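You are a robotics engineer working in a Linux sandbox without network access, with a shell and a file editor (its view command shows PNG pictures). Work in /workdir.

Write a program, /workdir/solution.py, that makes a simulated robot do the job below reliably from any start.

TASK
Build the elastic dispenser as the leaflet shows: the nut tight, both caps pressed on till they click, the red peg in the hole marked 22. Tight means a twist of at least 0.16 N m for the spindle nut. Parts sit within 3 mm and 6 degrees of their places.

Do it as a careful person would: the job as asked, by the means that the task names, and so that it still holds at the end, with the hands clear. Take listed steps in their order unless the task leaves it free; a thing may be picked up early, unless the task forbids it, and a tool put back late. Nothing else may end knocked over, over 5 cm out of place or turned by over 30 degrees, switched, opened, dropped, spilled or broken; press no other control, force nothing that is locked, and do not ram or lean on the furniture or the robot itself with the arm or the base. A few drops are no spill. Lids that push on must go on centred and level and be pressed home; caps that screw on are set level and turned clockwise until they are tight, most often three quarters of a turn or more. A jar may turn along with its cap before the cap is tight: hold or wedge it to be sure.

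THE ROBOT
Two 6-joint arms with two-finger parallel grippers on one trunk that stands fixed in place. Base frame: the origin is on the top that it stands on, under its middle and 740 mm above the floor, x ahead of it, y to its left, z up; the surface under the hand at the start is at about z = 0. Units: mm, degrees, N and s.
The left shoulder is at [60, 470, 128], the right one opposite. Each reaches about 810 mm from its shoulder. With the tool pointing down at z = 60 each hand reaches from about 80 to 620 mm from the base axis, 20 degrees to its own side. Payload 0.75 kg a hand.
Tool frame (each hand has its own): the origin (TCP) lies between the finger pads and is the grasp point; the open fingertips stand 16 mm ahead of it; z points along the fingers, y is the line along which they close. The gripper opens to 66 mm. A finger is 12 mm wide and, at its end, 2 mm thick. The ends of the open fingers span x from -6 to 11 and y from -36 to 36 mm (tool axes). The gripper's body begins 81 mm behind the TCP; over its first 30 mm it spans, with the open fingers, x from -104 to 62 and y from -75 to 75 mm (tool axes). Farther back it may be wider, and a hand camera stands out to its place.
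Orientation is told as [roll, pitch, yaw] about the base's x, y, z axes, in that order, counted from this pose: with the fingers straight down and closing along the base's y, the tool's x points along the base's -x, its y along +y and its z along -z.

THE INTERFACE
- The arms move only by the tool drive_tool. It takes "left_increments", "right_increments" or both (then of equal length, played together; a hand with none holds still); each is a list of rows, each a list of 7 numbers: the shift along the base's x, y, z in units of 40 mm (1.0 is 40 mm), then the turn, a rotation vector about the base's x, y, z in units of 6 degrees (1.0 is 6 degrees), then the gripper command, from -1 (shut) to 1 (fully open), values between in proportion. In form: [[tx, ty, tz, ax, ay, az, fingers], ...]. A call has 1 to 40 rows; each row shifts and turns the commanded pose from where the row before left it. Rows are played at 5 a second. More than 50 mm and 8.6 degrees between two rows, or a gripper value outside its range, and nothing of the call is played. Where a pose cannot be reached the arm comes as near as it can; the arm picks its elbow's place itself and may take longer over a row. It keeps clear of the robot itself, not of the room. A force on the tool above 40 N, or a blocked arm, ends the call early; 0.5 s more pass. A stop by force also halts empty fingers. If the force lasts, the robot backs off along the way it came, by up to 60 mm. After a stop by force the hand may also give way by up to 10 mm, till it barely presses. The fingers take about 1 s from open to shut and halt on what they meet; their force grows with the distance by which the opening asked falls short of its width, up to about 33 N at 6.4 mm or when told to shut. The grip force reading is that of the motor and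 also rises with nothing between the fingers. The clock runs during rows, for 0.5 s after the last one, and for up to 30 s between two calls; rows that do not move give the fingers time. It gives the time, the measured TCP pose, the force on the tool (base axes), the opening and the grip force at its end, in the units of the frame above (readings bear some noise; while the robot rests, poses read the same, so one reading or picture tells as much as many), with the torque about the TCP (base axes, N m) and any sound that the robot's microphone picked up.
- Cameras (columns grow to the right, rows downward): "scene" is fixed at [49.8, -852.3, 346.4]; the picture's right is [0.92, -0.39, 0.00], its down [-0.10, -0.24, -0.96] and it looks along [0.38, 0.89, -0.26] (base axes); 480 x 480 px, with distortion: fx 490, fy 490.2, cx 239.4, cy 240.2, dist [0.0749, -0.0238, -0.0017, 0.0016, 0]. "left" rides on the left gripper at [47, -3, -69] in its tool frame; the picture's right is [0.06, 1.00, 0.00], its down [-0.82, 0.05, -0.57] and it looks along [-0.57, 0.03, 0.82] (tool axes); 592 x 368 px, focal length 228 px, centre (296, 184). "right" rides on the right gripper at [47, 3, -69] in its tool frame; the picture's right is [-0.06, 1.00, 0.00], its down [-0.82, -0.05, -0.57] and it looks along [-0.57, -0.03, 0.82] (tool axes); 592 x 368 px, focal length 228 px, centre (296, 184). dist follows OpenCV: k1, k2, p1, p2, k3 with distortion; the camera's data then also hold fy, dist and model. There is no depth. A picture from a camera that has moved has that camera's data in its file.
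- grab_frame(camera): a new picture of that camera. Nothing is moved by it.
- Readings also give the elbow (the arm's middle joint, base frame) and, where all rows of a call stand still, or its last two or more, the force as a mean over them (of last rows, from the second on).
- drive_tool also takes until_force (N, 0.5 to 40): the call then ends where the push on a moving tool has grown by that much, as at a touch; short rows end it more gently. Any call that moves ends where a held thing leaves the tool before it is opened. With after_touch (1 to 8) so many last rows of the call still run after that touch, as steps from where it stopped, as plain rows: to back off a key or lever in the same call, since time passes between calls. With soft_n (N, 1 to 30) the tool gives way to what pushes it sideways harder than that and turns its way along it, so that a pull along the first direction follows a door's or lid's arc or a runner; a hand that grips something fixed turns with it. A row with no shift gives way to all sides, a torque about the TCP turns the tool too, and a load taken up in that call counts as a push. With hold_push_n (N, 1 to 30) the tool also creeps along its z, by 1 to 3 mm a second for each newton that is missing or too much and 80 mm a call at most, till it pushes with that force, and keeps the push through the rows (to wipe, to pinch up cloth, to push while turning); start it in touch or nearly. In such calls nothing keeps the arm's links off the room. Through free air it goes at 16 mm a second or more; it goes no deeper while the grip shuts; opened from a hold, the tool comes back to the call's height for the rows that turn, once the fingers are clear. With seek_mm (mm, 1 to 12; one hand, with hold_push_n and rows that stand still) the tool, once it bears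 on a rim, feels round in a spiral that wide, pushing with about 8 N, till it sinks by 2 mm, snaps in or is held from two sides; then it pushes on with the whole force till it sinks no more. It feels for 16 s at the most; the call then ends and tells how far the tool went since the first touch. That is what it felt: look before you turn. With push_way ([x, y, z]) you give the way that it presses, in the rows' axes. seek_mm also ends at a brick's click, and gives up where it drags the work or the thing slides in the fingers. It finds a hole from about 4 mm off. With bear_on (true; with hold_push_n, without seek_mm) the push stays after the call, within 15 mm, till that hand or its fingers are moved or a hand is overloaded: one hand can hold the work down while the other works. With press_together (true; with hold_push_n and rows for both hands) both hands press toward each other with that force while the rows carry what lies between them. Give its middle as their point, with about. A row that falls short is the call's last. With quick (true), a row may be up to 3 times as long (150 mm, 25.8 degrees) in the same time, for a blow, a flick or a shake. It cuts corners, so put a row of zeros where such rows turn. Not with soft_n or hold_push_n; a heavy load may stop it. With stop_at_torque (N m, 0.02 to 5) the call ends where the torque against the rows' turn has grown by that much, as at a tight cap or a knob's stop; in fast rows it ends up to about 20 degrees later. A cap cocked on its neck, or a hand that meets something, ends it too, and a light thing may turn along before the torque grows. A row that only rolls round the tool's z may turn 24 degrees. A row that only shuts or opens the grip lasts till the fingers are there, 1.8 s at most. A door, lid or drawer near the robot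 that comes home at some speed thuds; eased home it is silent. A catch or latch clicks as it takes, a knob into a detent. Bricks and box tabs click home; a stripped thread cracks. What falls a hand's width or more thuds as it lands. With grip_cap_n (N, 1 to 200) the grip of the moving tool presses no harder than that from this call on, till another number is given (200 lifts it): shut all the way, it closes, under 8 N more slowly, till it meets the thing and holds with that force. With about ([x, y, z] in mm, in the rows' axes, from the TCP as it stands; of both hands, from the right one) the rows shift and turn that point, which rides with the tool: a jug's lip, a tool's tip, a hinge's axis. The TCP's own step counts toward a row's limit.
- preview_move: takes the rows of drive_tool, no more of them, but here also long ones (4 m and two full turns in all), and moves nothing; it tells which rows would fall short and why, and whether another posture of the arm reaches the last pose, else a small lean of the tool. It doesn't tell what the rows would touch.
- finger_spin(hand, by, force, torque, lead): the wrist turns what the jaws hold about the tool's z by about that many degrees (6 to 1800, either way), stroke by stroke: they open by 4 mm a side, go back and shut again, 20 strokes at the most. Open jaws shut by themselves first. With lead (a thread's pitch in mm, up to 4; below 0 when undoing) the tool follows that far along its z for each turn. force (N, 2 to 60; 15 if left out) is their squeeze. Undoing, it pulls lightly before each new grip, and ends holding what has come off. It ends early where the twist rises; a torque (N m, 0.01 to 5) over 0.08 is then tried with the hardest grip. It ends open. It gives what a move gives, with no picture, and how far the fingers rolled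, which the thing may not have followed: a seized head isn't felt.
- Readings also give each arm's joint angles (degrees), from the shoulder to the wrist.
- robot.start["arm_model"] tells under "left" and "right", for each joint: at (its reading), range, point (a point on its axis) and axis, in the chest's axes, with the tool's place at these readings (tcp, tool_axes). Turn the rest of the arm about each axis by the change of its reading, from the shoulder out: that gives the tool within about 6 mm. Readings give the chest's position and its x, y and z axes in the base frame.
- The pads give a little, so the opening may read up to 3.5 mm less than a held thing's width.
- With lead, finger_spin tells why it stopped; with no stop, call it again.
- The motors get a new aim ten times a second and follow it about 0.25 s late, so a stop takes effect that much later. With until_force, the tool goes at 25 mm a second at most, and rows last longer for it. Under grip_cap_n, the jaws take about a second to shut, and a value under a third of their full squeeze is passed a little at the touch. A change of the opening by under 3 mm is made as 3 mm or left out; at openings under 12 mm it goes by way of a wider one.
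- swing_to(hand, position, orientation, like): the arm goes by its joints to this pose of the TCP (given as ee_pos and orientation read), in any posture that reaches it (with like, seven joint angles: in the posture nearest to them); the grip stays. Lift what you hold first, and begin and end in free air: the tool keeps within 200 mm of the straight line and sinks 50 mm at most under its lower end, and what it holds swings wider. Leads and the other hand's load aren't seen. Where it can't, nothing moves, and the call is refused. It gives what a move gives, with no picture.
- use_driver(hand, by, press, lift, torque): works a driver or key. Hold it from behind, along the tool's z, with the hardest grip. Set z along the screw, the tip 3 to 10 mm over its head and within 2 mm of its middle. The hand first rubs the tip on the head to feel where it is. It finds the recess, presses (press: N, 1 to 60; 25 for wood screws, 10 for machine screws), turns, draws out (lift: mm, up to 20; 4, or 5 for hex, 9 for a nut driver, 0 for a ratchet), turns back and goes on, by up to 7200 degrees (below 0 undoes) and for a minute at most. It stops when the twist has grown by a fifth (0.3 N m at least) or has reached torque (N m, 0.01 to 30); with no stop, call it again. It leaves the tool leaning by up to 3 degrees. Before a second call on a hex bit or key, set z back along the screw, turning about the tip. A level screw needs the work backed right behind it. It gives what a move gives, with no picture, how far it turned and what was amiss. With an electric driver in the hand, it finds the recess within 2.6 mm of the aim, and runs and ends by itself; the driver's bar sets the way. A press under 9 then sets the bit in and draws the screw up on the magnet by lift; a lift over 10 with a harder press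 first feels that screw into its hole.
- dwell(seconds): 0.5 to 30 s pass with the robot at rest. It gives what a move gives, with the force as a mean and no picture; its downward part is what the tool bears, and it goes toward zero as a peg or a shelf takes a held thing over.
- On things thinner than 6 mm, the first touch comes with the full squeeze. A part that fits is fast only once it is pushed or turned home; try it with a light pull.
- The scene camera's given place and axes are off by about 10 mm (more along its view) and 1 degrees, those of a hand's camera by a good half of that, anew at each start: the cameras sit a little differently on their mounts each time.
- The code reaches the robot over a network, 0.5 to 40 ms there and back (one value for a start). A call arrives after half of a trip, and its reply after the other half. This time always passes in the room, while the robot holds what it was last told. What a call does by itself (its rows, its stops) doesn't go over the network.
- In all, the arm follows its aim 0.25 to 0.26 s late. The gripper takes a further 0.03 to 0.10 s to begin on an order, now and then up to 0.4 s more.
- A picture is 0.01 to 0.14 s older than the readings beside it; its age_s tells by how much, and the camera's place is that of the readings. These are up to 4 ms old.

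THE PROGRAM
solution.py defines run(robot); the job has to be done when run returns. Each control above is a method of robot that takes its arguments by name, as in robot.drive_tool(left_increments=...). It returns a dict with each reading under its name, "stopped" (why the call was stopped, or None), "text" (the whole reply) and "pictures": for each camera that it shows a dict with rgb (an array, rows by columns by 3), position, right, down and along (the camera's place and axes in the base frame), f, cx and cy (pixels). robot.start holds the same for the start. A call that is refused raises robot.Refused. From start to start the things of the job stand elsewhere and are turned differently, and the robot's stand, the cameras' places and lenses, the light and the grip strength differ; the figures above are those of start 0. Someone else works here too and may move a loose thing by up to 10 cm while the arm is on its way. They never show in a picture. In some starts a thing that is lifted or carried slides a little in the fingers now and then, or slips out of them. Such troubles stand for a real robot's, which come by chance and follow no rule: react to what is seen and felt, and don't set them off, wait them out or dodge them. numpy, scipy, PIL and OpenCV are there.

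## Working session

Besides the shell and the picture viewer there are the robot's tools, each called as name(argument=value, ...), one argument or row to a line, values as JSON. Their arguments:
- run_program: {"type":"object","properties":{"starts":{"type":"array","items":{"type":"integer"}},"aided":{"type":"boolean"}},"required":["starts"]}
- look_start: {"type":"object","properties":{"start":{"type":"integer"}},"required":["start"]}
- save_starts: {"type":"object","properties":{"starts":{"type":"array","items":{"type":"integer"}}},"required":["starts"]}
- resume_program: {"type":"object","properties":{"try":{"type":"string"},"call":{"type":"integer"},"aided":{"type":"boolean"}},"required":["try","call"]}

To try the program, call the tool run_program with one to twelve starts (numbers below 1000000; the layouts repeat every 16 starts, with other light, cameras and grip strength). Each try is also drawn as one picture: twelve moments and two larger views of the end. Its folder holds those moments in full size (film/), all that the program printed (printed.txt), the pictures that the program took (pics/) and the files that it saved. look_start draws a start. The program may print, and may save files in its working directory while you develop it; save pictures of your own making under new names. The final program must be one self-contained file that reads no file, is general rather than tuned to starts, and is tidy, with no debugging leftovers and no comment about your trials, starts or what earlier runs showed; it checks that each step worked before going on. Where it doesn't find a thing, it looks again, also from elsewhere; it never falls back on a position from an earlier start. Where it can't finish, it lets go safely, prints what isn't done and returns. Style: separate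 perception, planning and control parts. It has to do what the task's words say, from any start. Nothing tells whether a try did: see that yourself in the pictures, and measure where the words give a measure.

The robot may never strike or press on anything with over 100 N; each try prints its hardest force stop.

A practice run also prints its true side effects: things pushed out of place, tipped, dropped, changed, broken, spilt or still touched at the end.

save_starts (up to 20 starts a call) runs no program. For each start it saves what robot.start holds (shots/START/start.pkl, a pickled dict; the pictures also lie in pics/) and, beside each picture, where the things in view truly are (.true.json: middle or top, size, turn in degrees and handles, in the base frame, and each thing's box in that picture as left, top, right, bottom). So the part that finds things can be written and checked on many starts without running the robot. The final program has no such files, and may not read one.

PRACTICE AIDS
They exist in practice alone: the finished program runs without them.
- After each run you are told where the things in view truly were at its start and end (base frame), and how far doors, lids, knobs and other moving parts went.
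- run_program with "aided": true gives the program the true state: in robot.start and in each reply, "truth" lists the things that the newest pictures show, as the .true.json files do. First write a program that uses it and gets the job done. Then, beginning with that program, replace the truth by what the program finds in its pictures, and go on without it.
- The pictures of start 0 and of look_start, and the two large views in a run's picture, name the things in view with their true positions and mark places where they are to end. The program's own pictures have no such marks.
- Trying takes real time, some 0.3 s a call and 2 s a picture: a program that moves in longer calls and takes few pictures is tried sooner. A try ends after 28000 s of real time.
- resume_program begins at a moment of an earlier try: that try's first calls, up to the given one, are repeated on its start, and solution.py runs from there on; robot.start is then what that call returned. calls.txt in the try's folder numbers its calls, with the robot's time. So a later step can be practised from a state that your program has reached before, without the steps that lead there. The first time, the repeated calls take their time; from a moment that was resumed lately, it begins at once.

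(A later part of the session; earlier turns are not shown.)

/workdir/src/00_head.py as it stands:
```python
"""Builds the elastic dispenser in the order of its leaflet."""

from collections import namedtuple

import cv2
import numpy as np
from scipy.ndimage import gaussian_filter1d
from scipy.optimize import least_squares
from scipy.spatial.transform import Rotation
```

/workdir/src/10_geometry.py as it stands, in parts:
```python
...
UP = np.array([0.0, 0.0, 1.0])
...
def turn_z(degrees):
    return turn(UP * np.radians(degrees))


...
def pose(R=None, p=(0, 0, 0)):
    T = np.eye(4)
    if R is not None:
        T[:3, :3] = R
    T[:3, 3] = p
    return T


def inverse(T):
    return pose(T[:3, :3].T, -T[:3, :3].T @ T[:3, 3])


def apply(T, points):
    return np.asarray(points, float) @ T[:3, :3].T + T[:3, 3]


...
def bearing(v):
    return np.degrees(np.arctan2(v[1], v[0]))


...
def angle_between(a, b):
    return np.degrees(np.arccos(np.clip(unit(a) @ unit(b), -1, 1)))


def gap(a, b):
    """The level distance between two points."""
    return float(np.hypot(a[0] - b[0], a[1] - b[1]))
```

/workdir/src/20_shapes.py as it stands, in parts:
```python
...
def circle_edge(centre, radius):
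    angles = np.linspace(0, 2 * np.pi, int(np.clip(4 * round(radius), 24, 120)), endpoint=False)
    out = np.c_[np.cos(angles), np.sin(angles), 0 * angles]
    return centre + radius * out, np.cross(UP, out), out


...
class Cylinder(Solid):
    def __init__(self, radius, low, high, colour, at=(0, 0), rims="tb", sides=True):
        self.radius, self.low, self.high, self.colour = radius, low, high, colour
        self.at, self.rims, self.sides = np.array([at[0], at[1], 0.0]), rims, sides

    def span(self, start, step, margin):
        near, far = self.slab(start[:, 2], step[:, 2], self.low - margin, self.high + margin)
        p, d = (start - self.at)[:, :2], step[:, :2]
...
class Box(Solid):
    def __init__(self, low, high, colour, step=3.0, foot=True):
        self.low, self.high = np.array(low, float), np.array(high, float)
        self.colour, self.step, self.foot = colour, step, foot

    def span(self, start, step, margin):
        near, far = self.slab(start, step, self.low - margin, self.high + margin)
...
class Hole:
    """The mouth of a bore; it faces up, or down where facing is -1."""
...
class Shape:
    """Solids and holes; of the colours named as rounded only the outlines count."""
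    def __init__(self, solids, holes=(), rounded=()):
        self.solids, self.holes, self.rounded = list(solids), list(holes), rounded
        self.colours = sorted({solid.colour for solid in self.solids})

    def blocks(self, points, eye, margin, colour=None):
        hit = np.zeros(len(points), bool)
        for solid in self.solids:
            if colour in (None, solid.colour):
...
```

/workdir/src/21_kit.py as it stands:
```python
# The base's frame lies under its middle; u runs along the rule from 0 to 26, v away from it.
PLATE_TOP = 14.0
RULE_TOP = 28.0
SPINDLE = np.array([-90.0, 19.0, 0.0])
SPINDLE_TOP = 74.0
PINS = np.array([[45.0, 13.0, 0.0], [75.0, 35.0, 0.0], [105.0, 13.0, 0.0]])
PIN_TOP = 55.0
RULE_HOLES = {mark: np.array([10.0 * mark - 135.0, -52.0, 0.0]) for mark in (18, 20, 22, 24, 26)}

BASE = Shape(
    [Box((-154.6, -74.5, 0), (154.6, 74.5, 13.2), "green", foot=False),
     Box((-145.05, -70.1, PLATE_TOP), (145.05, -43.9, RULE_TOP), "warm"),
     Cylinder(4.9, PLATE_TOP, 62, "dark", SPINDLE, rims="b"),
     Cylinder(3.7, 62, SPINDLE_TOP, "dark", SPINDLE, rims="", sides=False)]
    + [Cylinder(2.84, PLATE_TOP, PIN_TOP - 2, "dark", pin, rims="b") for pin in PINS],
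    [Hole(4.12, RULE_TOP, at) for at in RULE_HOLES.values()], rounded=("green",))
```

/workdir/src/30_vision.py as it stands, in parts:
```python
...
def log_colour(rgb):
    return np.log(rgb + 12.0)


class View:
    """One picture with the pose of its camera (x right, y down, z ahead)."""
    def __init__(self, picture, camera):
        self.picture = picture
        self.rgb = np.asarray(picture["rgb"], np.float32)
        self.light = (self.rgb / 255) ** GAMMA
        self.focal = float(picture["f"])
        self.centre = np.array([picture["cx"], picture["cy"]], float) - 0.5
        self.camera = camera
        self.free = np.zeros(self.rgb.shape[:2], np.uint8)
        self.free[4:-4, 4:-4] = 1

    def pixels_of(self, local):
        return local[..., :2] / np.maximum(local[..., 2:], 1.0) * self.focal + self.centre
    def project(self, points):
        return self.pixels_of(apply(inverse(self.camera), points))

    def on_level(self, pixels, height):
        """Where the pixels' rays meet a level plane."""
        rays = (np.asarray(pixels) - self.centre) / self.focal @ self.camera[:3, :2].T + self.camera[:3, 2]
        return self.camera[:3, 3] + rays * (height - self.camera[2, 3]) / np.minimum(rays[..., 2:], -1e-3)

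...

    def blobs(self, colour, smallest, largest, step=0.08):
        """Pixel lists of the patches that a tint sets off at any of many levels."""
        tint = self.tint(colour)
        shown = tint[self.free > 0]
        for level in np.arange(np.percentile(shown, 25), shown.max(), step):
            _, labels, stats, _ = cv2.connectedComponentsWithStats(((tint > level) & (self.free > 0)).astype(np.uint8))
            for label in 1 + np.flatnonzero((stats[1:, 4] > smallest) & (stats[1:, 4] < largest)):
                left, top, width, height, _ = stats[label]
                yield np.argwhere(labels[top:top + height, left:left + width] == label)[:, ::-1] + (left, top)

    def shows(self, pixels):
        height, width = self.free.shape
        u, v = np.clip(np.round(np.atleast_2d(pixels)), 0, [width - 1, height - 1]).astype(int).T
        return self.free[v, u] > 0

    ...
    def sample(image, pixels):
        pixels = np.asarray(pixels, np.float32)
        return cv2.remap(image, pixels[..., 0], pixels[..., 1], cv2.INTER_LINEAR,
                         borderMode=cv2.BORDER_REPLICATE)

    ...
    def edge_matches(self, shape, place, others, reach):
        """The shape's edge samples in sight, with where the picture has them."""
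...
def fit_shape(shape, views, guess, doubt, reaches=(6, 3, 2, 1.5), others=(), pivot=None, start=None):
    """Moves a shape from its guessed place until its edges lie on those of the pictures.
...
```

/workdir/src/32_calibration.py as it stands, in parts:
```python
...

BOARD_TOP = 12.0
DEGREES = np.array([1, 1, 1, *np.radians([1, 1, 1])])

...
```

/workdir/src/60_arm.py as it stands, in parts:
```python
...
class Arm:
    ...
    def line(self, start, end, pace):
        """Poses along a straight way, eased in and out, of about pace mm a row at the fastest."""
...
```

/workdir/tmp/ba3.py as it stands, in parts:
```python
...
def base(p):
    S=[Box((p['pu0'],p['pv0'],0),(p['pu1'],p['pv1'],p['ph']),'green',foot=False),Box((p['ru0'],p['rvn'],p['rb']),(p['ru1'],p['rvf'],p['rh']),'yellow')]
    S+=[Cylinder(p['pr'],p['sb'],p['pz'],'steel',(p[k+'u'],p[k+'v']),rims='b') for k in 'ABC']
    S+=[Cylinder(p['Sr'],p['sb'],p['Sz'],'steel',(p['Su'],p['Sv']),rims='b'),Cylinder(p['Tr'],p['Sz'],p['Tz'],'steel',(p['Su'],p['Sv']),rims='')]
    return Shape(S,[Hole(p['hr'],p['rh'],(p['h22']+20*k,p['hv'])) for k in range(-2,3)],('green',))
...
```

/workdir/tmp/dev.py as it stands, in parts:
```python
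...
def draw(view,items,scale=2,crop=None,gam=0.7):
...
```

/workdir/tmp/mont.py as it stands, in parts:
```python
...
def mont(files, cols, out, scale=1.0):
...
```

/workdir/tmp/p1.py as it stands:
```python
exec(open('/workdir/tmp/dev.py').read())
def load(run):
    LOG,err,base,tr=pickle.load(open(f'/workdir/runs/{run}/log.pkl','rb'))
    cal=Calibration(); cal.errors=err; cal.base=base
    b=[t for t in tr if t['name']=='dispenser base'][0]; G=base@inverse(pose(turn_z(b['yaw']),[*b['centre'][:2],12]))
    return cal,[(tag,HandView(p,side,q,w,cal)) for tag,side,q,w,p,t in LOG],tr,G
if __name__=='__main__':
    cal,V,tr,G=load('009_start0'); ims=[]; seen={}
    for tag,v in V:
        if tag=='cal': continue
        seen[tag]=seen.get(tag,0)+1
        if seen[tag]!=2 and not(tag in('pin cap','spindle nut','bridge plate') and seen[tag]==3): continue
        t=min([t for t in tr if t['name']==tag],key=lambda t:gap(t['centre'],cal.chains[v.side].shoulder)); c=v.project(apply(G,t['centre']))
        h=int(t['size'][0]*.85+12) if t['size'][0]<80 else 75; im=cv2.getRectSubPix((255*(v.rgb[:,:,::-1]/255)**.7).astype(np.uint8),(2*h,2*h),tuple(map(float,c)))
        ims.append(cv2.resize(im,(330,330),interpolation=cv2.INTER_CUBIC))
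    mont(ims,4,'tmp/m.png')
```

View /workdir/start0/pics/000_scene.png

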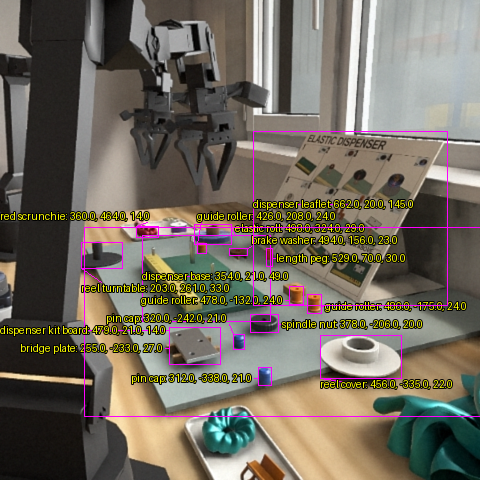

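```bash
cd /workdir; ls shots/0 shots/0/pics runs/014_start17 runs/014_start17/pics | head -70; python -c "
import json
for c in ('scene','left','right'):
    d=json.load(open(f'shots/0/pics/000_{c}.true.json'))
    if c=='scene':
        print({k:v for k,v in d.items() if k!='things'})
        for t in d['things']: print(t)
"; cat tmp/p3.py tmp/p4.py | head -80
```

```text
runs/014_start17:
calls.txt
film
film.png
log.pkl
pics
printed.txt
solution.py

runs/014_start17/pics:
000_left.json
000_left.png
000_right.json
000_right.png
000_scene.json
000_scene.png
003_right.json
003_right.png
006_right.json
006_right.png
009_right.json
009_right.png
011_right.json
011_right.png
014_right.json
014_right.png
017_right.json
017_right.png
020_right.json
020_right.png
022_right.json
022_right.png
024_right.json
024_right.png
027_right.json
027_right.png
029_right.json
029_right.png
032_right.json
032_right.png
036_left.json
036_left.png
038_left.json
038_left.png
041_left.json
041_left.png
044_left.json
044_left.png
046_left.json
046_left.png
049_left.json
049_left.png
052_left.json
052_left.png
055_left.json
055_left.png
057_left.json
057_left.png
059_left.json
059_left.png
062_left.json
062_left.png
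064_left.json
064_left.png
066_left.json
066_left.png
070_left.json
070_left.png
073_left.json
073_left.png
{'time_s': 0.0}
{'name': 'dispenser base', 'centre': [354.0, 21.0, 49.0], 'size': [310.0, 150.0, 74.0], 'yaw': -90.0, 'tilt': 0, 'foot_top_z': [12.0, 86.0], 'box': [142, 235, 270, 321]}
{'name': 'brake washer', 'centre': [494.0, 156.0, 23.0], 'size': [38.0, 38.0, 6.0], 'yaw': -90.0, 'tilt': 0, 'foot_top_z': [20.0, 26.0], 'box': [229, 248, 247, 255]}
{'name': 'reel turntable', 'centre': [203.0, 261.0, 33.0], 'size': [104.0, 104.0, 41.0], 'yaw': 77.0, 'tilt': 0, 'foot_top_z': [12.0, 53.0], 'box': [81, 242, 122, 268]}
{'name': 'elastic roll', 'centre': [498.0, 324.0, 29.0], 'size': [94.0, 94.0, 34.0], 'yaw': -114.0, 'tilt': 0, 'foot_top_z': [12.0, 46.0], 'box': [194, 224, 231, 244]}
{'name': 'reel cover', 'centre': [456.0, -335.0, 22.0], 'size': [104.0, 104.0, 20.0], 'yaw': 14.0, 'tilt': 0, 'foot_top_z': [12.0, 32.0], 'box': [320, 335, 401, 378]}
{'name': 'guide roller', 'centre': [486.0, -175.0, 24.0], 'size': [21.0, 21.0, 24.0], 'yaw': -4.0, 'tilt': 0, 'foot_top_z': [12.0, 36.0], 'box': [307, 294, 321, 313]}
{'name': 'guide roller', 'centre': [426.0, 208.0, 24.0], 'size': [21.0, 21.0, 24.0], 'yaw': -87.0, 'tilt': 0, 'foot_top_z': [12.0, 36.0], 'box': [197, 243, 206, 253]}
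{'name': 'guide roller', 'centre': [478.0, -132.0, 24.0], 'size': [21.0, 21.0, 24.0], 'yaw': -94.0, 'tilt': 0, 'foot_top_z': [12.0, 36.0], 'box': [289, 286, 303, 304]}
{'name': 'bridge plate', 'centre': [255.0, -233.0, 27.0], 'size': [86.0, 44.0, 5.0], 'yaw': -90.0, 'tilt': 0, 'foot_top_z': [24.0, 29.0], 'box': [169, 327, 220, 364]}
{'name': 'length peg', 'centre': [529.0, 70.0, 30.0], 'size': [14.0, 14.0, 36.0], 'yaw': -141.0, 'tilt': 0, 'foot_top_z': [12.0, 48.0], 'box': [266, 248, 272, 266]}
{'name': 'spindle nut', 'centre': [378.0, -206.0, 20.0], 'size': [42.0, 42.0, 16.0], 'yaw': -179.0, 'tilt': 0, 'foot_top_z': [12.0, 28.0], 'box': [250, 314, 278, 332]}
{'name': 'pin cap', 'centre': [312.0, -338.0, 21.0], 'size': [15.0, 15.0, 17.0], 'yaw': 111.0, 'tilt': 0, 'foot_top_z': [12.0, 29.0], 'box': [258, 367, 271, 385]}
{'name': 'pin cap', 'centre': [320.0, -242.0, 21.0], 'size': [15.0, 15.0, 17.0], 'yaw': -32.0, 'tilt': 0, 'foot_top_z': [12.0, 29.0], 'box': [233, 334, 244, 349]}
{'name': 'dispenser kit board', 'centre': [479.0, 21.0, 14.0], 'size': [720.0, 580.0, 27.0], 'yaw': -90.0, 'tilt': 0, 'foot_top_z': [0.0, 27.0], 'box': [84, 227, 483, 416]}
{'name': 'red scrunchie', 'centre': [360.0, 464.0, 14.0], 'corners': [[386.0, 451.0, 13.0], [376.0, 486.0, 13.0], [334.0, 477.0, 14.0], [347.0, 439.0, 13.0]], 'top_z': 26.0, 'own_corners': [[337.0, 480.0, 14.0], [340.0, 444.0, 13.0], [384.0, 446.0, 13.0], [383.0, 480.0, 14.0]], 'lies_open': 0.71, 'box': [136, 226, 158, 237]}
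{'name': 'dispenser leaflet', 'centre': [662.0, 20.0, 145.0], 'size': [420.0, 193.0, 265.0], 'yaw': -90.0, 'tilt': 0, 'foot_top_z': [12.0, 277.0], 'box': [253, 131, 447, 305]}
__name__='x'
exec(open('/workdir/tmp/p1.py').read())
cal,V,tr,G=load('009_start0'); B='bare'
S={
'reel turntable':(dict(r=52,t=4,u=11,b=5.6),lambda p:Shape([Cylinder(p['r'],0,p['t'],B,rims='t',sides=False),Cylinder(p['u'],p['t'],41,B)],[Hole(p['b'],41)])),
'spindle nut':(dict(r=20.7,t=4,b=4),lambda p:Shape([Cylinder(p['r'],p['t'],16,B)],[Hole(p['b'],16)])),
'guide roller':(dict(r=10.5,u=9,b=3.6),lambda p:Shape([Cylinder(p['r'],0,3,B,sides=False),Cylinder(p['u'],3,21,B,rims=''),Cylinder(p['r'],21,24,B,sides=False)],[Hole(p['b'],24)])),
'bridge plate':(dict(l=43,w=22,b=3.8,x=30,y0=-11,y1=11),lambda p:Shape([Box((-p['l'],-p['w'],0),(p['l'],p['w'],5),B,step=2,foot=False)],[Hole(p['b'],5,at,dark=False) for at in((-p['x'],p['y0']),(0,p['y1']),(p['x'],p['y0']))])),
}
ims=[]
for name,(P,mk) in S.items():
    views=[v for tag,v in V if tag==name]; t=min([t for t in tr if t['name']==name],key=lambda t:gap(t['centre'],cal.chains[views[0].side].shoulder))
    T0=G@pose(turn_z(t['yaw']),[*t['centre'][:2],t['foot_top_z'][0]]); T=shifted(T0,(3,0,0))
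    T=fit_shape(mk(P),views,T,(2,2,.05,.1,.1,2),reaches=(6,4,3,2,1.5)).place
    cams=[v.camera.copy() for v in views]; keys=list(P); x=np.r_[[P[k] for k in keys],np.zeros(3+3*len(views))].astype(float); x0=x.copy(); n=len(keys)
    def setup(x):
        for k,v in enumerate(views): v.camera=shifted(cams[k],x[n+3+3*k:][:3])
        return mk(dict(zip(keys,x))),T@pose(turn_z(x[n+2]),(x[n],x[n+1],0))
    def pts(sh,eye):
        return np.concatenate([e[0] for so in sh.solids for e in so.edges(eye)]+[circle_edge(h.centre,h.radius)[0] for h in sh.holes if eye[2]>h.centre[2]])
    for reach in(2,2,1.5,1.5,1.5,1.5):
        sh,Tp=setup(x); ms=[v.edge_matches(sh,Tp,[],reach) for v in views]
        def res(x):
            sh,Tp=setup(x); o=[]
            for v,m in zip(views,ms):
                p=pts(sh,apply(inverse(Tp),v.camera[:3,3]))[m.index]
                o+=list(((v.project(apply(Tp,p))-m.pixels)*m.normals).sum(1)*m.trust**.5)
            return np.r_[o,(x-x0)[:n+3]*.2,x[n+3:]*1.5]
        r=res(x); J=np.array([(res(x+1e-6*e)-r)/1e-6 for e in np.eye(len(x))]).T; w=1/(1+(r/(.3*reach))**2); w[-len(x):]=1
        x=x-np.linalg.solve((J.T*w)@J,J.T@(w*r))
    sh,Tp=setup(x); print(name,{k:round(float(a),2) for k,a in zip(keys,x)},'off',(Tp-T0)[:3,3],'cam',np.abs(x[n+3:]).max().round(2),np.median(abs(r)).round(2))
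    for v in views[1:3]:
      c=v.project(apply(Tp,[0,0,t['size'][2]/2])); h=int(t['size'][0]*.85+12) if t['size'][0]<80 else 85
      ims.append(cv2.resize(draw(v,[(sh,Tp)],330/2/h,(c[0]-h,c[1]-h,2*h,2*h)),(330,330)))
v=[v for tag,v in V if tag=='bridge plate'][1]; c=v.project(apply(G,[378,-206,20])); ims.append(draw(v,[],6,(c[0]-27,c[1]-27,55,55),.5))
v=[v for tag,v in V if tag=='reel turntable'][1]; c=v.project(apply(G,[203,261,20])); ims.append(draw(v,[],4,(c[0]+10,c[1]-70,82,82),.5))
mont(ims,4,'tmp/m.png')
__name__='x'
exec(open('/workdir/tmp/p1.py').read())
cal,V,tr,G=load('009_start0')
for tag,v in V:
    f=max([fit_shape(BASE,[v],cal.base,(8,8,8,2,2,2),reaches=r) for r in((6,3,2,1.5),(20,12,8,5,3,2,1.5))],key=lambda f:f.support)
    if f.count>150:
        C=cal.base@inverse(f.place)@v.camera; Tt=C@inverse(cal.mount(v.side))
        print(tag[:6],v.side[0],v.joints.round(0),round(f.support,2),(Tt-v.tool)[:3,3].round(1),(cal.joints(v.side,Tt)-v.joints).round(1))
```

```bash
cd /workdir; export OMP_NUM_THREADS=1 OPENBLAS_NUM_THREADS=1; cat tmp/mont.py; cat > tmp/s1.py <<'E'
__name__='x'
exec(open('/workdir/tmp/p1.py').read())
cal,V,tr,G=load(sys.argv[1])
ims=[draw(v,[],1) for tag,v in V if tag=='survey']
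print(len(ims))
mont(ims,3,'tmp/m.png')
E
python tmp/s1.py 014_start19
```

```text
import cv2, numpy as np, sys
def mont(files, cols, out, scale=1.0):
    ims=[cv2.imread(f) if isinstance(f,str) else f for f in files]
    ims=[cv2.resize(i,None,fx=scale,fy=scale,interpolation=cv2.INTER_AREA if scale<1 else cv2.INTER_CUBIC) for i in ims]
    h=max(i.shape[0] for i in ims); w=max(i.shape[1] for i in ims)
    rows=(len(ims)+cols-1)//cols
    M=np.zeros((rows*h,cols*w,3),np.uint8)
    for k,i in enumerate(ims):
        M[(k//cols)*h:(k//cols)*h+i.shape[0],(k%cols)*w:(k%cols)*w+i.shape[1]]=i
    cv2.imwrite(out,M)
if __name__=='__main__':
    mont(sys.argv[4:],int(sys.argv[2]),sys.argv[1],float(sys.argv[3]))
12
```

View /workdir/tmp/m.png

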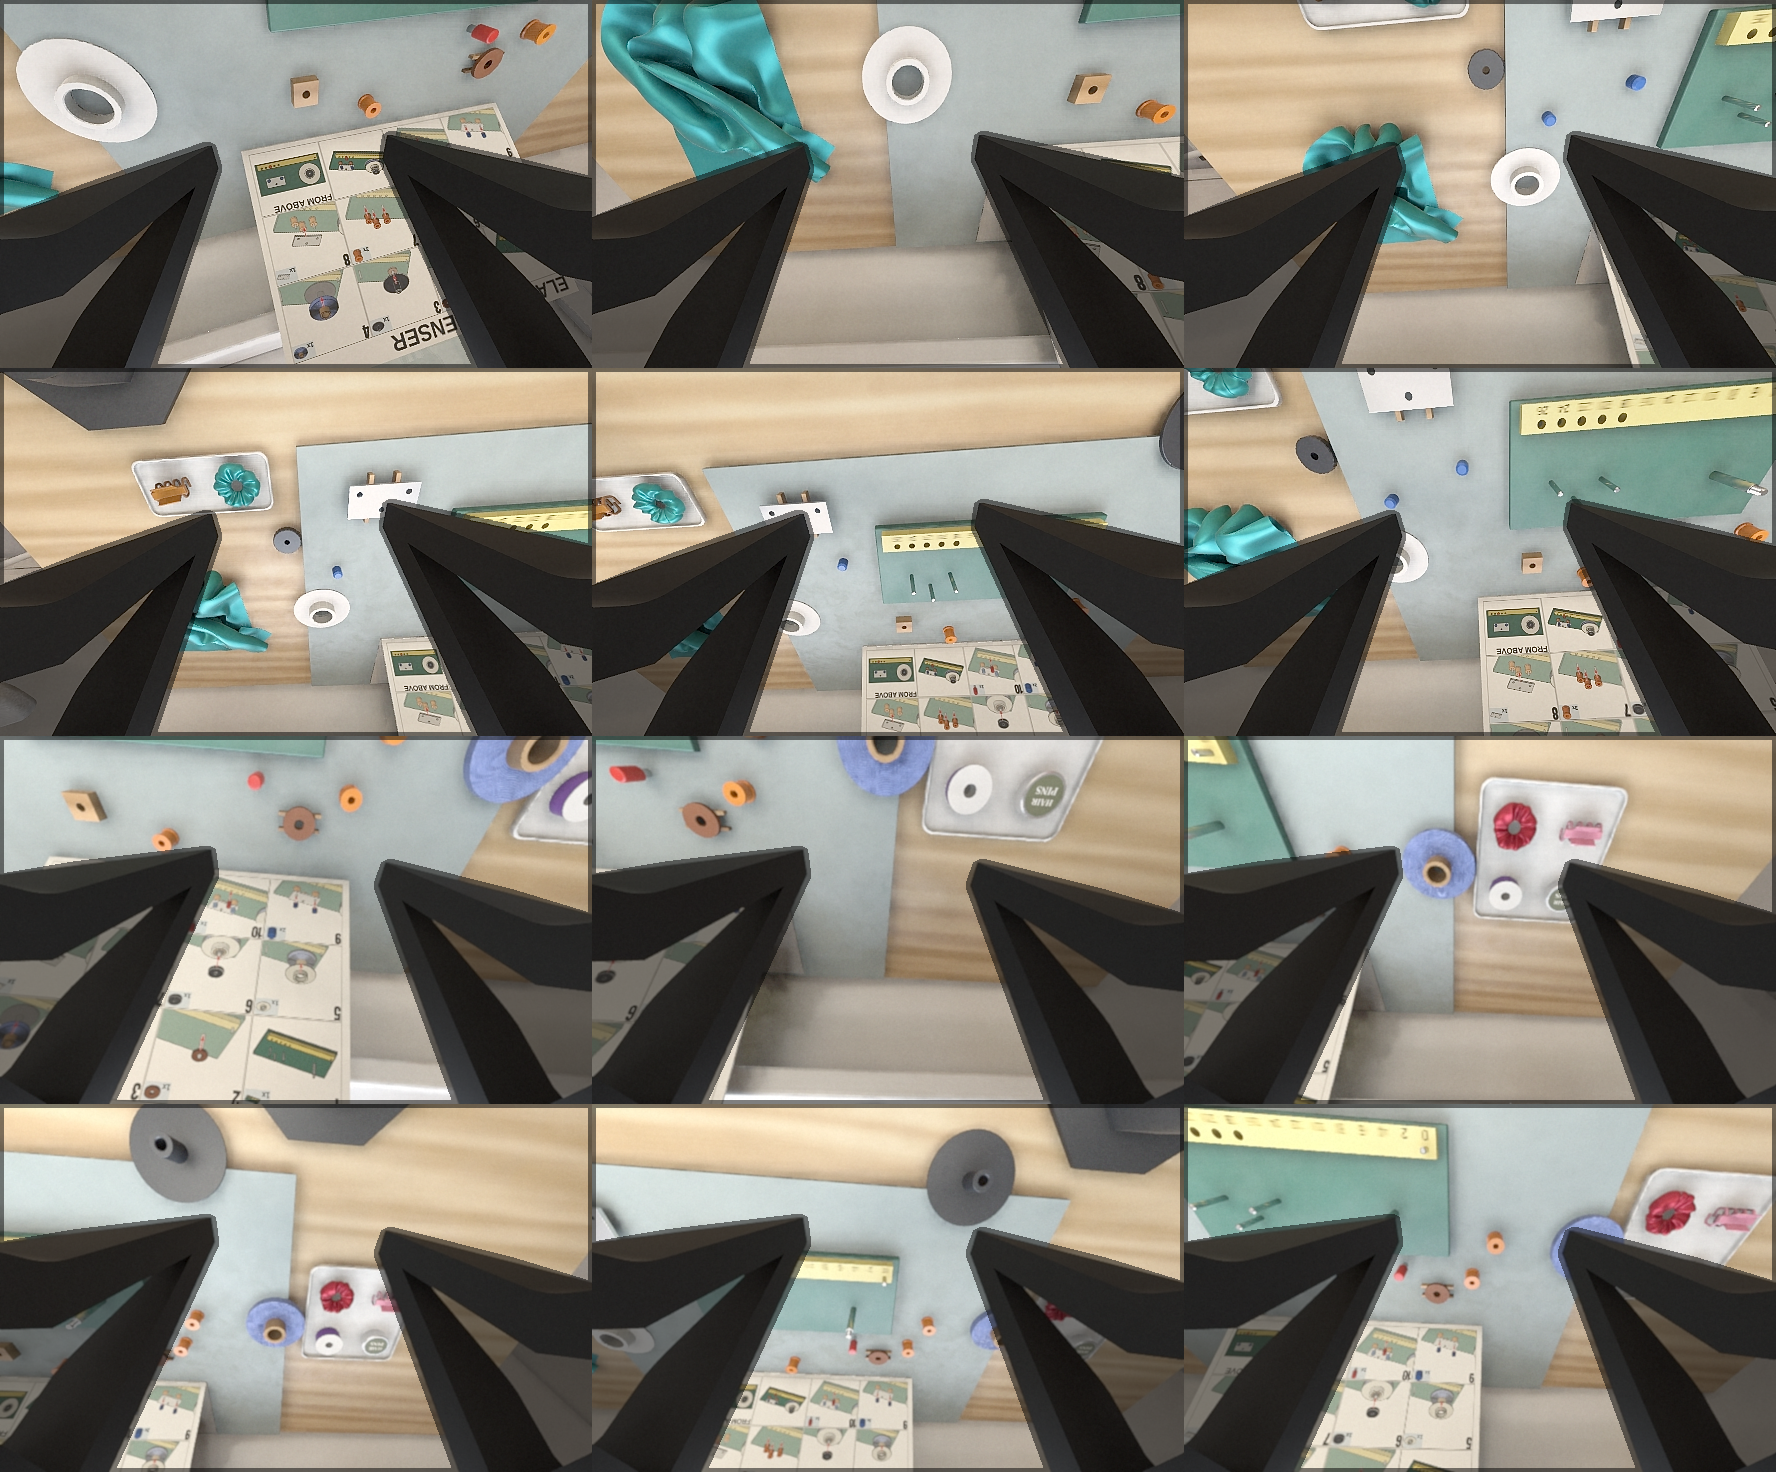

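```bash
cd /workdir; export OMP_NUM_THREADS=1 OPENBLAS_NUM_THREADS=1; cat > tmp/s2.py <<'E'
__name__='x'
exec(open('/workdir/tmp/p1.py').read())
def ortho(v,B,c,z,half=60,px=4):
    g=np.arange(-half*px,half*px)/px
    X,Y=np.meshgrid(g,g); P=apply(B,np.stack([c[0]+X,c[1]-Y,0*X+z],-1))
    im=(255*(View.sample(v.rgb,v.project(P))[:,:,::-1]/255)**.7).astype(np.uint8).copy()
    for k in range(0,2*half*px,10*px):
        cv2.line(im,(k,0),(k,8),(0,0,255)); cv2.line(im,(0,k),(8,k),(0,0,255))
        for j in range(0,2*half*px,10*px): im[k,j]=(255,0,255)
    cv2.circle(im,(half*px,half*px),2,(0,0,255),-1)
    return im
ims=[]
for run in ('014_start19','014_start34'):
    cal,V,tr,G=load(run)
    b=[t for t in tr if t['name']=='dispenser kit board'][0]; B=G@pose(turn_z(b['yaw']+90),[*b['centre'][:2],0]); print(b, [t for t in tr if t['name']=='dispenser leaflet'])
    ims.append(ortho([v for t,v in V if t=='brake washer'][1],B,(15,135),20))
    ims.append(ortho([v for t,v in V if t=='bridge plate'][1],B,(-223,-255),24))
    ims.append(ortho([v for t,v in V if t=='survey'][0],B,(15,-120),27))
mont(ims,3,'tmp/m.png')
E
python tmp/s2.py
```

```text
{'name': 'dispenser kit board', 'centre': [485.0, 80.0, 14.0], 'size': [720.0, 580.0, 27.0], 'yaw': -90.0, 'tilt': 0, 'foot_top_z': [0.0, 27.0]} [{'name': 'dispenser leaflet', 'centre': [669.0, 80.0, 145.0], 'size': [420.0, 193.0, 265.0], 'yaw': -90.0, 'tilt': 0, 'foot_top_z': [12.0, 277.0]}]
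{'name': 'dispenser kit board', 'centre': [485.0, -20.0, 14.0], 'size': [720.0, 580.0, 27.0], 'yaw': -90.0, 'tilt': 0, 'foot_top_z': [0.0, 27.0]} [{'name': 'dispenser leaflet', 'centre': [669.0, -20.0, 145.0], 'size': [420.0, 193.0, 265.0], 'yaw': -90.0, 'tilt': 0, 'foot_top_z': [12.0, 277.0]}]
```

View /workdir/tmp/m.png

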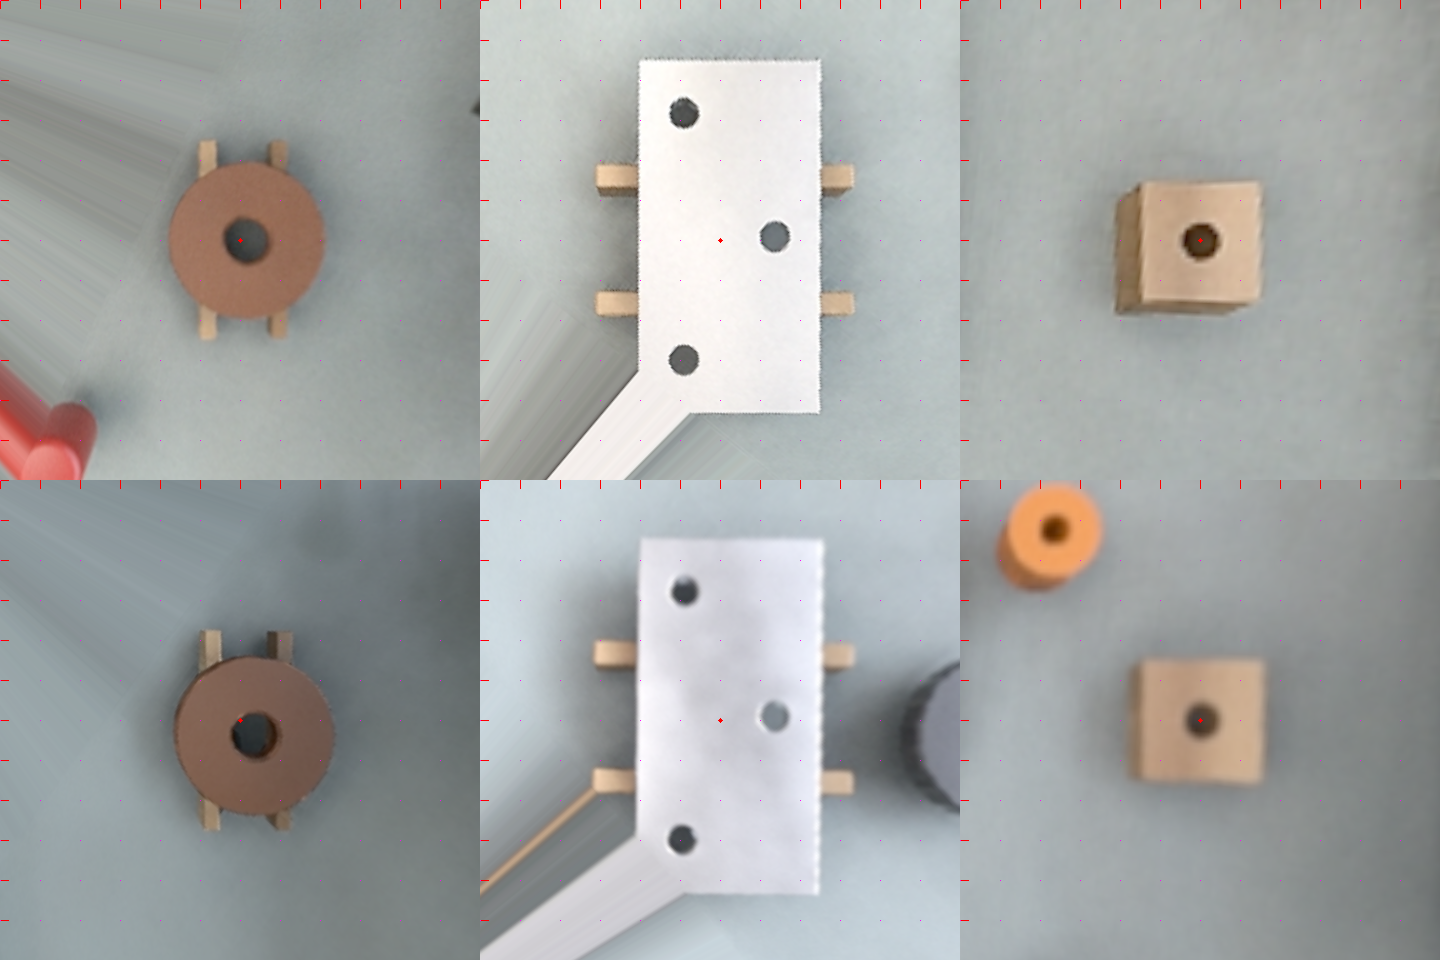

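```bash
cd /workdir; export OMP_NUM_THREADS=1 OPENBLAS_NUM_THREADS=1
python - <<'E'
import re
s=open('src/20_shapes.py').read()
s=s.replace('''        self.at, self.rims, self.sides = np.array([at[0], at[1], 0.0]), rims, sides
''','''        self.at, self.rims, self.sides = np.array([at[0], at[1], 0.0]), rims, sides
        rim = circle_edge(self.at, radius)[0]
        self.corners = np.r_[rim + UP * low, rim + UP * high]
''')
s=s.replace('''        self.colour, self.step, self.foot = colour, step, foot
''','''        self.colour, self.step, self.foot = colour, step, foot
        self.corners = np.array(list(product(*zip(self.low, self.high))))
''')
s=s.replace('''        self.colours = sorted({solid.colour for solid in self.solids})
''','''        self.colours = sorted({solid.colour for solid in self.solids})
        self.corners = np.concatenate([solid.corners for solid in self.solids])
        self.height = self.corners[:, 2].max()
        self.radius = np.hypot(*self.corners[:, :2].T).max()
''')
open('src/20_shapes.py','w').write(s)
s=open('src/00_head.py').read()
s=s.replace('from collections import namedtuple\n','from collections import namedtuple\nfrom itertools import product\n')
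open('src/00_head.py','w').write(s)
s=open('src/32_calibration.py').read()
s=s.replace('BOARD_TOP = 12.0\n','')
open('src/32_calibration.py','w').write(s)
E
cat >> src/21_kit.py <<'E'

# The board's frame lies on the table under its middle, with x away from the robot.
BOARD_TOP = 12.0
BOARD_HALF = np.array([290.0, 360.0])
LEAFLET_FOOT, LEAFLET_HALF_WIDTH, LEAFLET_SLOPE = 86.0, 210.0, 1.38
BOARD = Shape(
    [Box((*-BOARD_HALF, 0), (*BOARD_HALF, BOARD_TOP), "blue", step=10, foot=False),
     Box((0, -135, BOARD_TOP), (30, -105, 27), "warm", foot=False)]
    + [Box((x - 2, 111, BOARD_TOP), (x + 2, 159, 20), "warm", foot=False) for x in (6.5, 24.5)]
    + [Box((-254, y - 3, BOARD_TOP), (-190, y + 3, 24), "warm", foot=False) for y in (-271, -239)],
    [Hole(4.3, 27, (15, -120))])

# A kind of part: its shape, the tint that shows it, its width between the fingers and the
# height of their tips, and, in the base's frame, its seats and the top of what it slides onto.
Kind = namedtuple("Kind", "name shape tint width tip seats entry")

WASHER = Kind("brake washer", Shape([Cylinder(19, 0, 6, "warm")], [Hole(5.8, 6), Hole(5.8, 0, facing=-1)]),
              "warm", 38.0, -1.0, [SPINDLE + 14 * UP], SPINDLE_TOP)
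TURNTABLE = Kind("turntable", Shape([Cylinder(52, 0, 3, "dark", rims="t", sides=False),
                                     Cylinder(10.9, 3, 41, "dark")], [Hole(5.9, 41)]),
                 "dark", 21.8, 22.0, [SPINDLE + 20 * UP], SPINDLE_TOP)
ROLL = Kind("elastic roll", Shape([Cylinder(47, 0, 13, "blue"), Cylinder(16.5, 13, 34, "warm")], [Hole(12, 34)]),
            "blue", 33.0, 18.0, [SPINDLE + 23 * UP], SPINDLE_TOP)
COVER = Kind("reel cover", Shape([Cylinder(52, 0, 3, "white", rims="t", sides=False),
                                  Cylinder(23.8, 3, 20, "white")], [Hole(18, 20)]),
             "white", 47.6, 7.0, [SPINDLE + 36 * UP], SPINDLE_TOP)
NUT = Kind("spindle nut", Shape([Cylinder(20.6, 6, 16, "dark"), Cylinder(10, 0, 6, "dark", rims="", sides=False)],
                                [Hole(4.2, 16)]),
           "dark", 41.2, 4.0, [SPINDLE + 61.5 * UP], SPINDLE_TOP)
ROLLER = Kind("guide roller", Shape([Cylinder(10.5, 0, 3, "warm", sides=False), Cylinder(8.9, 3, 21, "warm", rims=""),
                                     Cylinder(10.5, 21, 24, "warm", sides=False)],
                                    [Hole(3.55, 24), Hole(3.55, 0, facing=-1)]),
              "warm", 21.0, 8.0, [pin + 14 * UP for pin in PINS], PIN_TOP)
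BRIDGE_MIDDLE = np.array([75.0, 24.0, 0.0])
BRIDGE = Kind("bridge plate", Shape([Box((-42.8, -22, 0), (42.8, 22, 5), "metal", step=2, foot=False)],
                                    [Hole(3.6, 5, pin - BRIDGE_MIDDLE, dark=False) for pin in PINS]),
              "white", 44.0, -1.0, [BRIDGE_MIDDLE + 38 * UP], PIN_TOP)
CAP = Kind("pin cap", Shape([Cylinder(7.45, 0, 14.3, "blue"), Cylinder(5, 14.3, 17, "blue", rims="t", sides=False)],
                            [Hole(3.2, 0, facing=-1)]),
           "blue", 14.9, 4.0, [pin + 43 * UP for pin in PINS[::2]], PIN_TOP)
PEG = Kind("red peg", Shape([Cylinder(4, 0, 12.2, "red", rims="b"), Cylinder(7, 12.2, 34.5, "red"),
                             Cylinder(5.7, 34.5, 36, "red", rims="t", sides=False)]),
           "red", 14.0, 18.0, [RULE_HOLES[22] + 16 * UP], RULE_TOP)
LEAFLET_ORDER = (WASHER, TURNTABLE, ROLL, COVER, NUT, ROLLER, BRIDGE, CAP, PEG)
E
cat > tmp/b1.py <<'E'
__name__='x'
exec(open('/workdir/tmp/p1.py').read())
def find_board(views, base):
    guesses=[pose(p=(478+dx, base[1,3]+dy,0)) for dx in (-10,10) for dy in (-15,15)]
    fits=[fit_shape(BOARD,views,g,(15,15,0.01,0.01,0.01,2),reaches=(16,10,6,3,2)) for g in guesses]
    return fits
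for run in ('014_start19','014_start34','014_start17','014_start38','014_start23'):
    cal,V,tr,G=load(run)
    b=[t for t in tr if t['name']=='dispenser kit board'][0]; B=G@pose(turn_z(b['yaw']+90),[*b['centre'][:2],0])
    t0=time.time(); fs=find_board([v for t,v in V if t=='survey'],cal.base); print(run,round(time.time()-t0,1))
    for f in fs: print('  ',(f.place-B)[:2,3],round(bearing(f.place[:3,0])-bearing(B[:3,0]),2),round(f.support,2),f.count)
E
python tmp/b1.py
```

```text
014_start19 1.7
   [-7.5   0.04] -0.07 0.47 932
   [-9.81  0.05] -0.07 0.4 809
   [0.67 0.04] -0.03 0.57 1162
   [0.67 0.04] -0.03 0.57 1162
014_start34 1.7
   [ 1.87 -1.  ] -0.46 0.57 1113
   [ 2.07 16.08] -0.47 0.24 482
   [ 1.88 -1.01] -0.46 0.57 1113
   [ 2.   11.32] -0.48 0.26 506
014_start17 1.7
   [1.69 0.36] 0.12 0.52 1135
   [1.67 0.36] 0.12 0.52 1129
   [1.69 0.36] 0.12 0.53 1136
   [1.69 0.37] 0.12 0.52 1130
014_start38 1.7
   [1.28 0.09] 0.13 0.42 871
   [1.29 0.1 ] 0.13 0.42 871
   [1.29 0.1 ] 0.13 0.41 870
   [1.29 0.11] 0.13 0.41 869
014_start23 1.7
   [-1.85 -0.82] 0.12 0.53 1099
   [-1.83 -0.82] 0.13 0.53 1105
   [-1.82 -0.82] 0.13 0.53 1109
   [-1.83 -0.82] 0.13 0.53 1106
```

```bash
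cd /workdir; export OMP_NUM_THREADS=1 OPENBLAS_NUM_THREADS=1
python - <<'E'
s=open('src/20_shapes.py').read()
s=s.replace('''        self.radius = np.hypot(*self.corners[:, :2].T).max()
''','''        self.radius = np.hypot(*self.corners[:, :2].T).max()
        self.top_area = cv2.contourArea(cv2.convexHull(np.float32(self.corners[:, :2])))
        self.side_area = sum(np.ptp(solid.corners[:, 0]) * np.ptp(solid.corners[:, 2]) for solid in self.solids)
''')
open('src/20_shapes.py','w').write(s)
s=open('src/30_vision.py').read()
a=s.index('    def blobs('); b=s.index('    def shows(')
s=s[:a]+'''    def levels(self, colour, step=0.07):
        """The patches that a tint sets off, at each of many levels: labels, statistics, middles."""
        tint = self.tint(colour)
        shown = tint[self.free > 0]
        for level in np.arange(np.percentile(shown, 25), shown.max(), step):
            yield cv2.connectedComponentsWithStats(((tint > level) & (self.free > 0)).astype(np.uint8))[1:]

    def blobs(self, colour, smallest, largest):
        """Pixel lists of the patches of a tint."""
        for labels, stats, _ in self.levels(colour):
            for label in 1 + np.flatnonzero((stats[1:, 4] > smallest) & (stats[1:, 4] < largest)):
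                left, top, width, height, _ = stats[label]
                yield np.argwhere(labels[top:top + height, left:left + width] == label)[:, ::-1] + (left, top)

    def patches(self, colour):
        """Middles and areas of the compact patches of a tint."""
        if colour not in self.known_patches:
            rows = np.concatenate([np.c_[middles, stats[:, 4], stats[:, 2] * stats[:, 3]][1:]
                                   for _, stats, middles in self.levels(colour)])
            self.known_patches[colour] = rows[(rows[:, 2] > 30) & (rows[:, 2] > 0.38 * rows[:, 3]), :3]
        return self.known_patches[colour][:, :2], self.known_patches[colour][:, 2]

'''+s[b:]
s=s.replace('''        self.free[4:-4, 4:-4] = 1
''','''        self.free[4:-4, 4:-4] = 1
        self.known_patches = {}
''')
open('src/30_vision.py','w').write(s)
E
cat > src/40_parts.py <<'E'
# ----------------------------------------------------------------------------
# Perception: the board and the loose parts
# ----------------------------------------------------------------------------

def find_board(views, base):
    guesses = [pose(p=(base[0, 3] + ahead, base[1, 3] + aside, 0)) for ahead in (115, 135, 155) for aside in (-15, 0, 15)]
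    fits = [fit_shape(BOARD, views, guess, (15, 15, 0.01, 0.01, 0.01, 2), reaches=(16, 10, 6, 3, 2)) for guess in guesses]
    fit = max(fits, key=lambda fit: fit.count)
    return fit.place if fit.support > 0.3 else None


def patch_places(view, kind):
    """Where on the board parts would stand that made the view's patches of their tint and size."""
    middles, areas = view.patches(kind.tint)
    points = view.on_level(middles, BOARD_TOP + 0.4 * min(kind.shape.height, 1200 / kind.shape.radius ** 1.5 + 4) + 3)
    rays = points - view.camera[:3, 3]
    distance, depth = np.linalg.norm(rays, axis=1), rays @ view.camera[:3, 2]
    steep = -rays[:, 2] / distance
    expected = kind.shape.top_area * steep + kind.shape.side_area * np.sqrt(1 - steep ** 2)
    ratio = areas / (expected * view.focal ** 2 * distance / depth ** 3)
    return points[(steep > 0.55) & (ratio > 0.45) & (ratio < 1.6)]


def clusters(points, radius):
    """The middles of the points' heaps, the fullest first."""
    while len(points):
        near = np.linalg.norm(points[:, None] - points, axis=2) < radius
        members = near[near.sum(1).argmax()]
        yield np.median(points[members], 0), members.sum()
        points = points[~members]


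def best_views(views, point, count):
    """The nearest of the views that show a point."""
    showing = [view for view in views if view.camera[:3, 2] @ (point - view.camera[:3, 3]) > 30
               and view.shows(view.project(point))[0]]
    return sorted(showing, key=lambda view: np.linalg.norm(point - view.camera[:3, 3]))[:count]


def colour_step(shape, place, views):
    """How the logarithms of the colours change on crossing the outline inward."""
    steps = [np.zeros((1, 3))]
    for view in views:
        match = view.edge_matches(shape, place, (), 1.5)
        if match is not None:
            rim = match.cues == shape.solids[0].colour
            across = match.pixels[rim, None] + np.array([-2.5, 2.5])[:, None] * match.normals[rim, None]
            if rim.any():
                steps.append(-np.diff(log_colour(view.sample(view.rgb, across)), axis=1)[:, 0])
    return np.median(np.concatenate(steps), 0)
E
cat > tmp/b2.py <<'E'
__name__='x'
exec(open('/workdir/tmp/p1.py').read())
NM=dict(zip([k.name for k in LEAFLET_ORDER],('brake washer','reel turntable','elastic roll','reel cover','spindle nut','guide roller','bridge plate','pin cap','length peg')))
for run in sys.argv[1:]:
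    cal,V,tr,G=load(run); views=[v for t,v in V if t=='survey']
    b=[t for t in tr if t['name']=='dispenser kit board'][0]; B=G@pose(turn_z(b['yaw']+90),[*b['centre'][:2],0])
    print(run)
    for kind in LEAFLET_ORDER:
        t0=time.time()
        P=np.concatenate([patch_places(v,kind) for v in views]); L=apply(inverse(B),P)
        P=P[(L[:,0]<LEAFLET_FOOT+40*(abs(L[:,1])>215))&(L[:,0]>-380)&(abs(L[:,1])<450)]
        true=[apply(G,t['centre']) for t in tr if t['name']==NM[kind.name]]
        out=[]
        for k,(c,n) in enumerate(clusters(P,5+0.3*kind.shape.radius)):
            if k>=14: break
            vs=best_views(views,c,3); g=pose(p=(c[0],c[1],BOARD_TOP))
            if not vs: continue
            gs=[g] if kind is not BRIDGE else [g@pose(turn_z(a),(0,0,10)) for a in range(0,180,30)]
            f=max([fit_shape(kind.shape,vs,g,(6,6,8,4,4,15),reaches=(8,5,3,2,1.5)) for g in gs],key=lambda f:f.support)
            d=min(gap(f.place[:3,3],t) for t in true)
            if d<8 or f.support>0.5: out.append(f"   {'TRUE' if d<8 else 'no  '} #{k} n{n} d{d:.1f} s{f.support:.2f} c{f.count} z{f.place[2,3]:.1f} t{angle_between(f.place[:3,2],UP):.0f} {colour_step(kind.shape,f.place,vs)} {f.place[:2,3].round()}")
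        print(kind.name,len(true),round(time.time()-t0,1)); print('\n'.join(out))
E
python tmp/b2.py 014_start19 014_start34
```

```text
014_start19
brake washer 1 1.1
   TRUE #2 n40 d0.2 s0.93 c401 z18.6 t2 [ 0.03 -0.36 -0.53] [503. 217.]
   no   #3 n33 d253.2 s0.54 c237 z14.8 t2 [ 0.21  0.03 -0.14] [506. -36.]
turntable 1 1.5
   TRUE #1 n11 d3.9 s0.85 c423 z9.2 t10 [-0.7  -0.69 -0.57] [186. 310.]
elastic roll 1 1.2
   TRUE #0 n10 d0.7 s0.92 c657 z10.7 t0 [-0.17 -0.11  0.19] [416. 424.]
   TRUE #4 n3 d5.1 s0.26 c211 z11.8 t13 [-0.09 -0.06  0.09] [421. 423.]
reel cover 1 1.4
   TRUE #0 n15 d0.7 s0.93 c988 z10.7 t0 [0.38 0.35 0.37] [ 481. -250.]
spindle nut 1 0.9
   no   #2 n19 d547.1 s0.54 c257 z8.8 t2 [ 0.01 -0.32 -0.47] [503. 218.]
   TRUE #3 n14 d0.8 s0.90 c422 z-0.6 t2 [-0.61 -0.46 -0.25] [ 328. -299.]
   no   #4 n11 d106.2 s0.51 c165 z11.6 t7 [-0.46 -0.1  -0.11] [ 234. -352.]
guide roller 3 0.9
   TRUE #0 n71 d0.5 s0.86 c373 z11.0 t1 [ 0.24 -0.24 -0.84] [535.  52.]
   TRUE #1 n58 d0.2 s0.80 c326 z11.9 t1 [ 0.43 -0.06 -0.69] [470. 270.]
   TRUE #2 n26 d0.5 s0.84 c368 z10.8 t2 [ 0.19 -0.23 -0.51] [411. 298.]
   no   #12 n3 d214.1 s0.51 c213 z11.2 t16 [-0.13 -0.87 -0.69] [379. 510.]
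bridge plate 1 5.2
   TRUE #0 n10 d1.1 s0.64 c173 z23.9 t1 [0.38 0.36 0.35] [ 268. -173.]
pin cap 2 0.7
   TRUE #0 n29 d0.6 s0.98 c246 z12.3 t0 [-0.82 -0.47  0.04] [ 352. -129.]
   TRUE #1 n26 d0.7 s0.97 c247 z12.2 t0 [-0.77 -0.47  0.02] [ 388. -225.]
   no   #4 n3 d645.4 s0.56 c142 z-1.8 t1 [-0.2   0.63  0.48] [362. 516.]
   no   #12 n1 d180.2 s0.55 c130 z0.7 t1 [0.04 0.02 0.02] [ 270. -362.]
red peg 1 1.1
   TRUE #0 n41 d0.4 s0.87 c275 z11.9 t0 [ 0.09 -0.7  -0.74] [460. 172.]
   no   #1 n30 d139.0 s0.53 c176 z3.2 t6 [ 0.14 -0.14 -0.53] [534.  54.]
   TRUE #3 n14 d0.5 s0.88 c277 z11.9 t1 [ 0.08 -0.69 -0.74] [460. 172.]
   no   #4 n8 d138.5 s0.65 c209 z9.6 t2 [ 0.05 -0.13 -0.27] [405. 299.]
   no   #11 n2 d139.7 s0.54 c139 z9.9 t2 [ 0.1  -0.13 -0.34] [405. 300.]
014_start34
brake washer 1 1.1
   TRUE #1 n40 d2.9 s0.94 c407 z20.7 t1 [ 0.1  -0.29 -0.46] [491. 113.]
turntable 1 1.2
   TRUE #0 n24 d4.2 s0.92 c546 z13.0 t0 [-0.7  -0.76 -0.7 ] [279. 284.]
elastic roll 1 1.1
   TRUE #0 n27 d4.5 s0.91 c904 z12.0 t1 [-0.12 -0.05  0.28] [477. 287.]
reel cover 1 1.6
   TRUE #0 n21 d0.0 s0.73 c665 z11.9 t0 [0.45 0.38 0.35] [ 448. -320.]
spindle nut 1 0.8
   TRUE #2 n28 d1.0 s0.88 c377 z12.5 t3 [-0.58 -0.63 -0.58] [ 320. -279.]
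   no   #3 n19 d427.3 s0.53 c253 z10.0 t4 [ 0.06 -0.27 -0.42] [490. 113.]
guide roller 3 0.9
   TRUE #0 n69 d0.9 s0.69 c290 z13.9 t1 [ 0.28 -0.14 -0.76] [451. -96.]
   TRUE #1 n64 d2.1 s0.82 c281 z14.1 t2 [ 0.24 -0.27 -0.74] [499.  23.]
   TRUE #2 n58 d2.0 s0.85 c377 z13.8 t1 [ 0.27 -0.27 -0.79] [500. -29.]
   TRUE #11 n4 d1.4 s0.29 c118 z15.7 t10 [ 0.06 -0.24 -0.66] [450. -96.]
bridge plate 1 5.9
   TRUE #6 n4 d0.3 s0.58 c189 z24.0 t1 [0.44 0.38 0.35] [ 254. -275.]
pin cap 2 0.9
   TRUE #0 n25 d1.0 s0.88 c221 z13.4 t0 [-0.75 -0.46  0.  ] [ 354. -348.]
   TRUE #1 n23 d1.3 s0.89 c223 z1.4 t2 [-0.94 -0.49  0.21] [ 318. -403.]
   TRUE #2 n10 d1.3 s0.90 c227 z1.4 t2 [-0.93 -0.49  0.21] [ 318. -403.]
   no   #8 n2 d760.0 s0.52 c130 z2.4 t6 [-0.3   0.32  0.15] [356. 413.]
red peg 1 1.1
   TRUE #0 n40 d0.8 s0.78 c243 z13.1 t1 [ 0.2  -0.72 -0.75] [ 454. -214.]
   no   #2 n19 d189.8 s0.53 c175 z8.0 t0 [ 0.15 -0.13 -0.49] [496. -28.]
   no   #3 n18 d239.8 s0.58 c192 z8.2 t2 [ 0.2  -0.12 -0.67] [494.  23.]
   no   #7 n4 d629.9 s0.54 c168 z1.9 t8 [-0.08 -0.68 -0.6 ] [334. 405.]
   TRUE #9 n3 d0.7 s0.79 c247 z13.1 t1 [ 0.2  -0.73 -0.76] [ 454. -213.]
```

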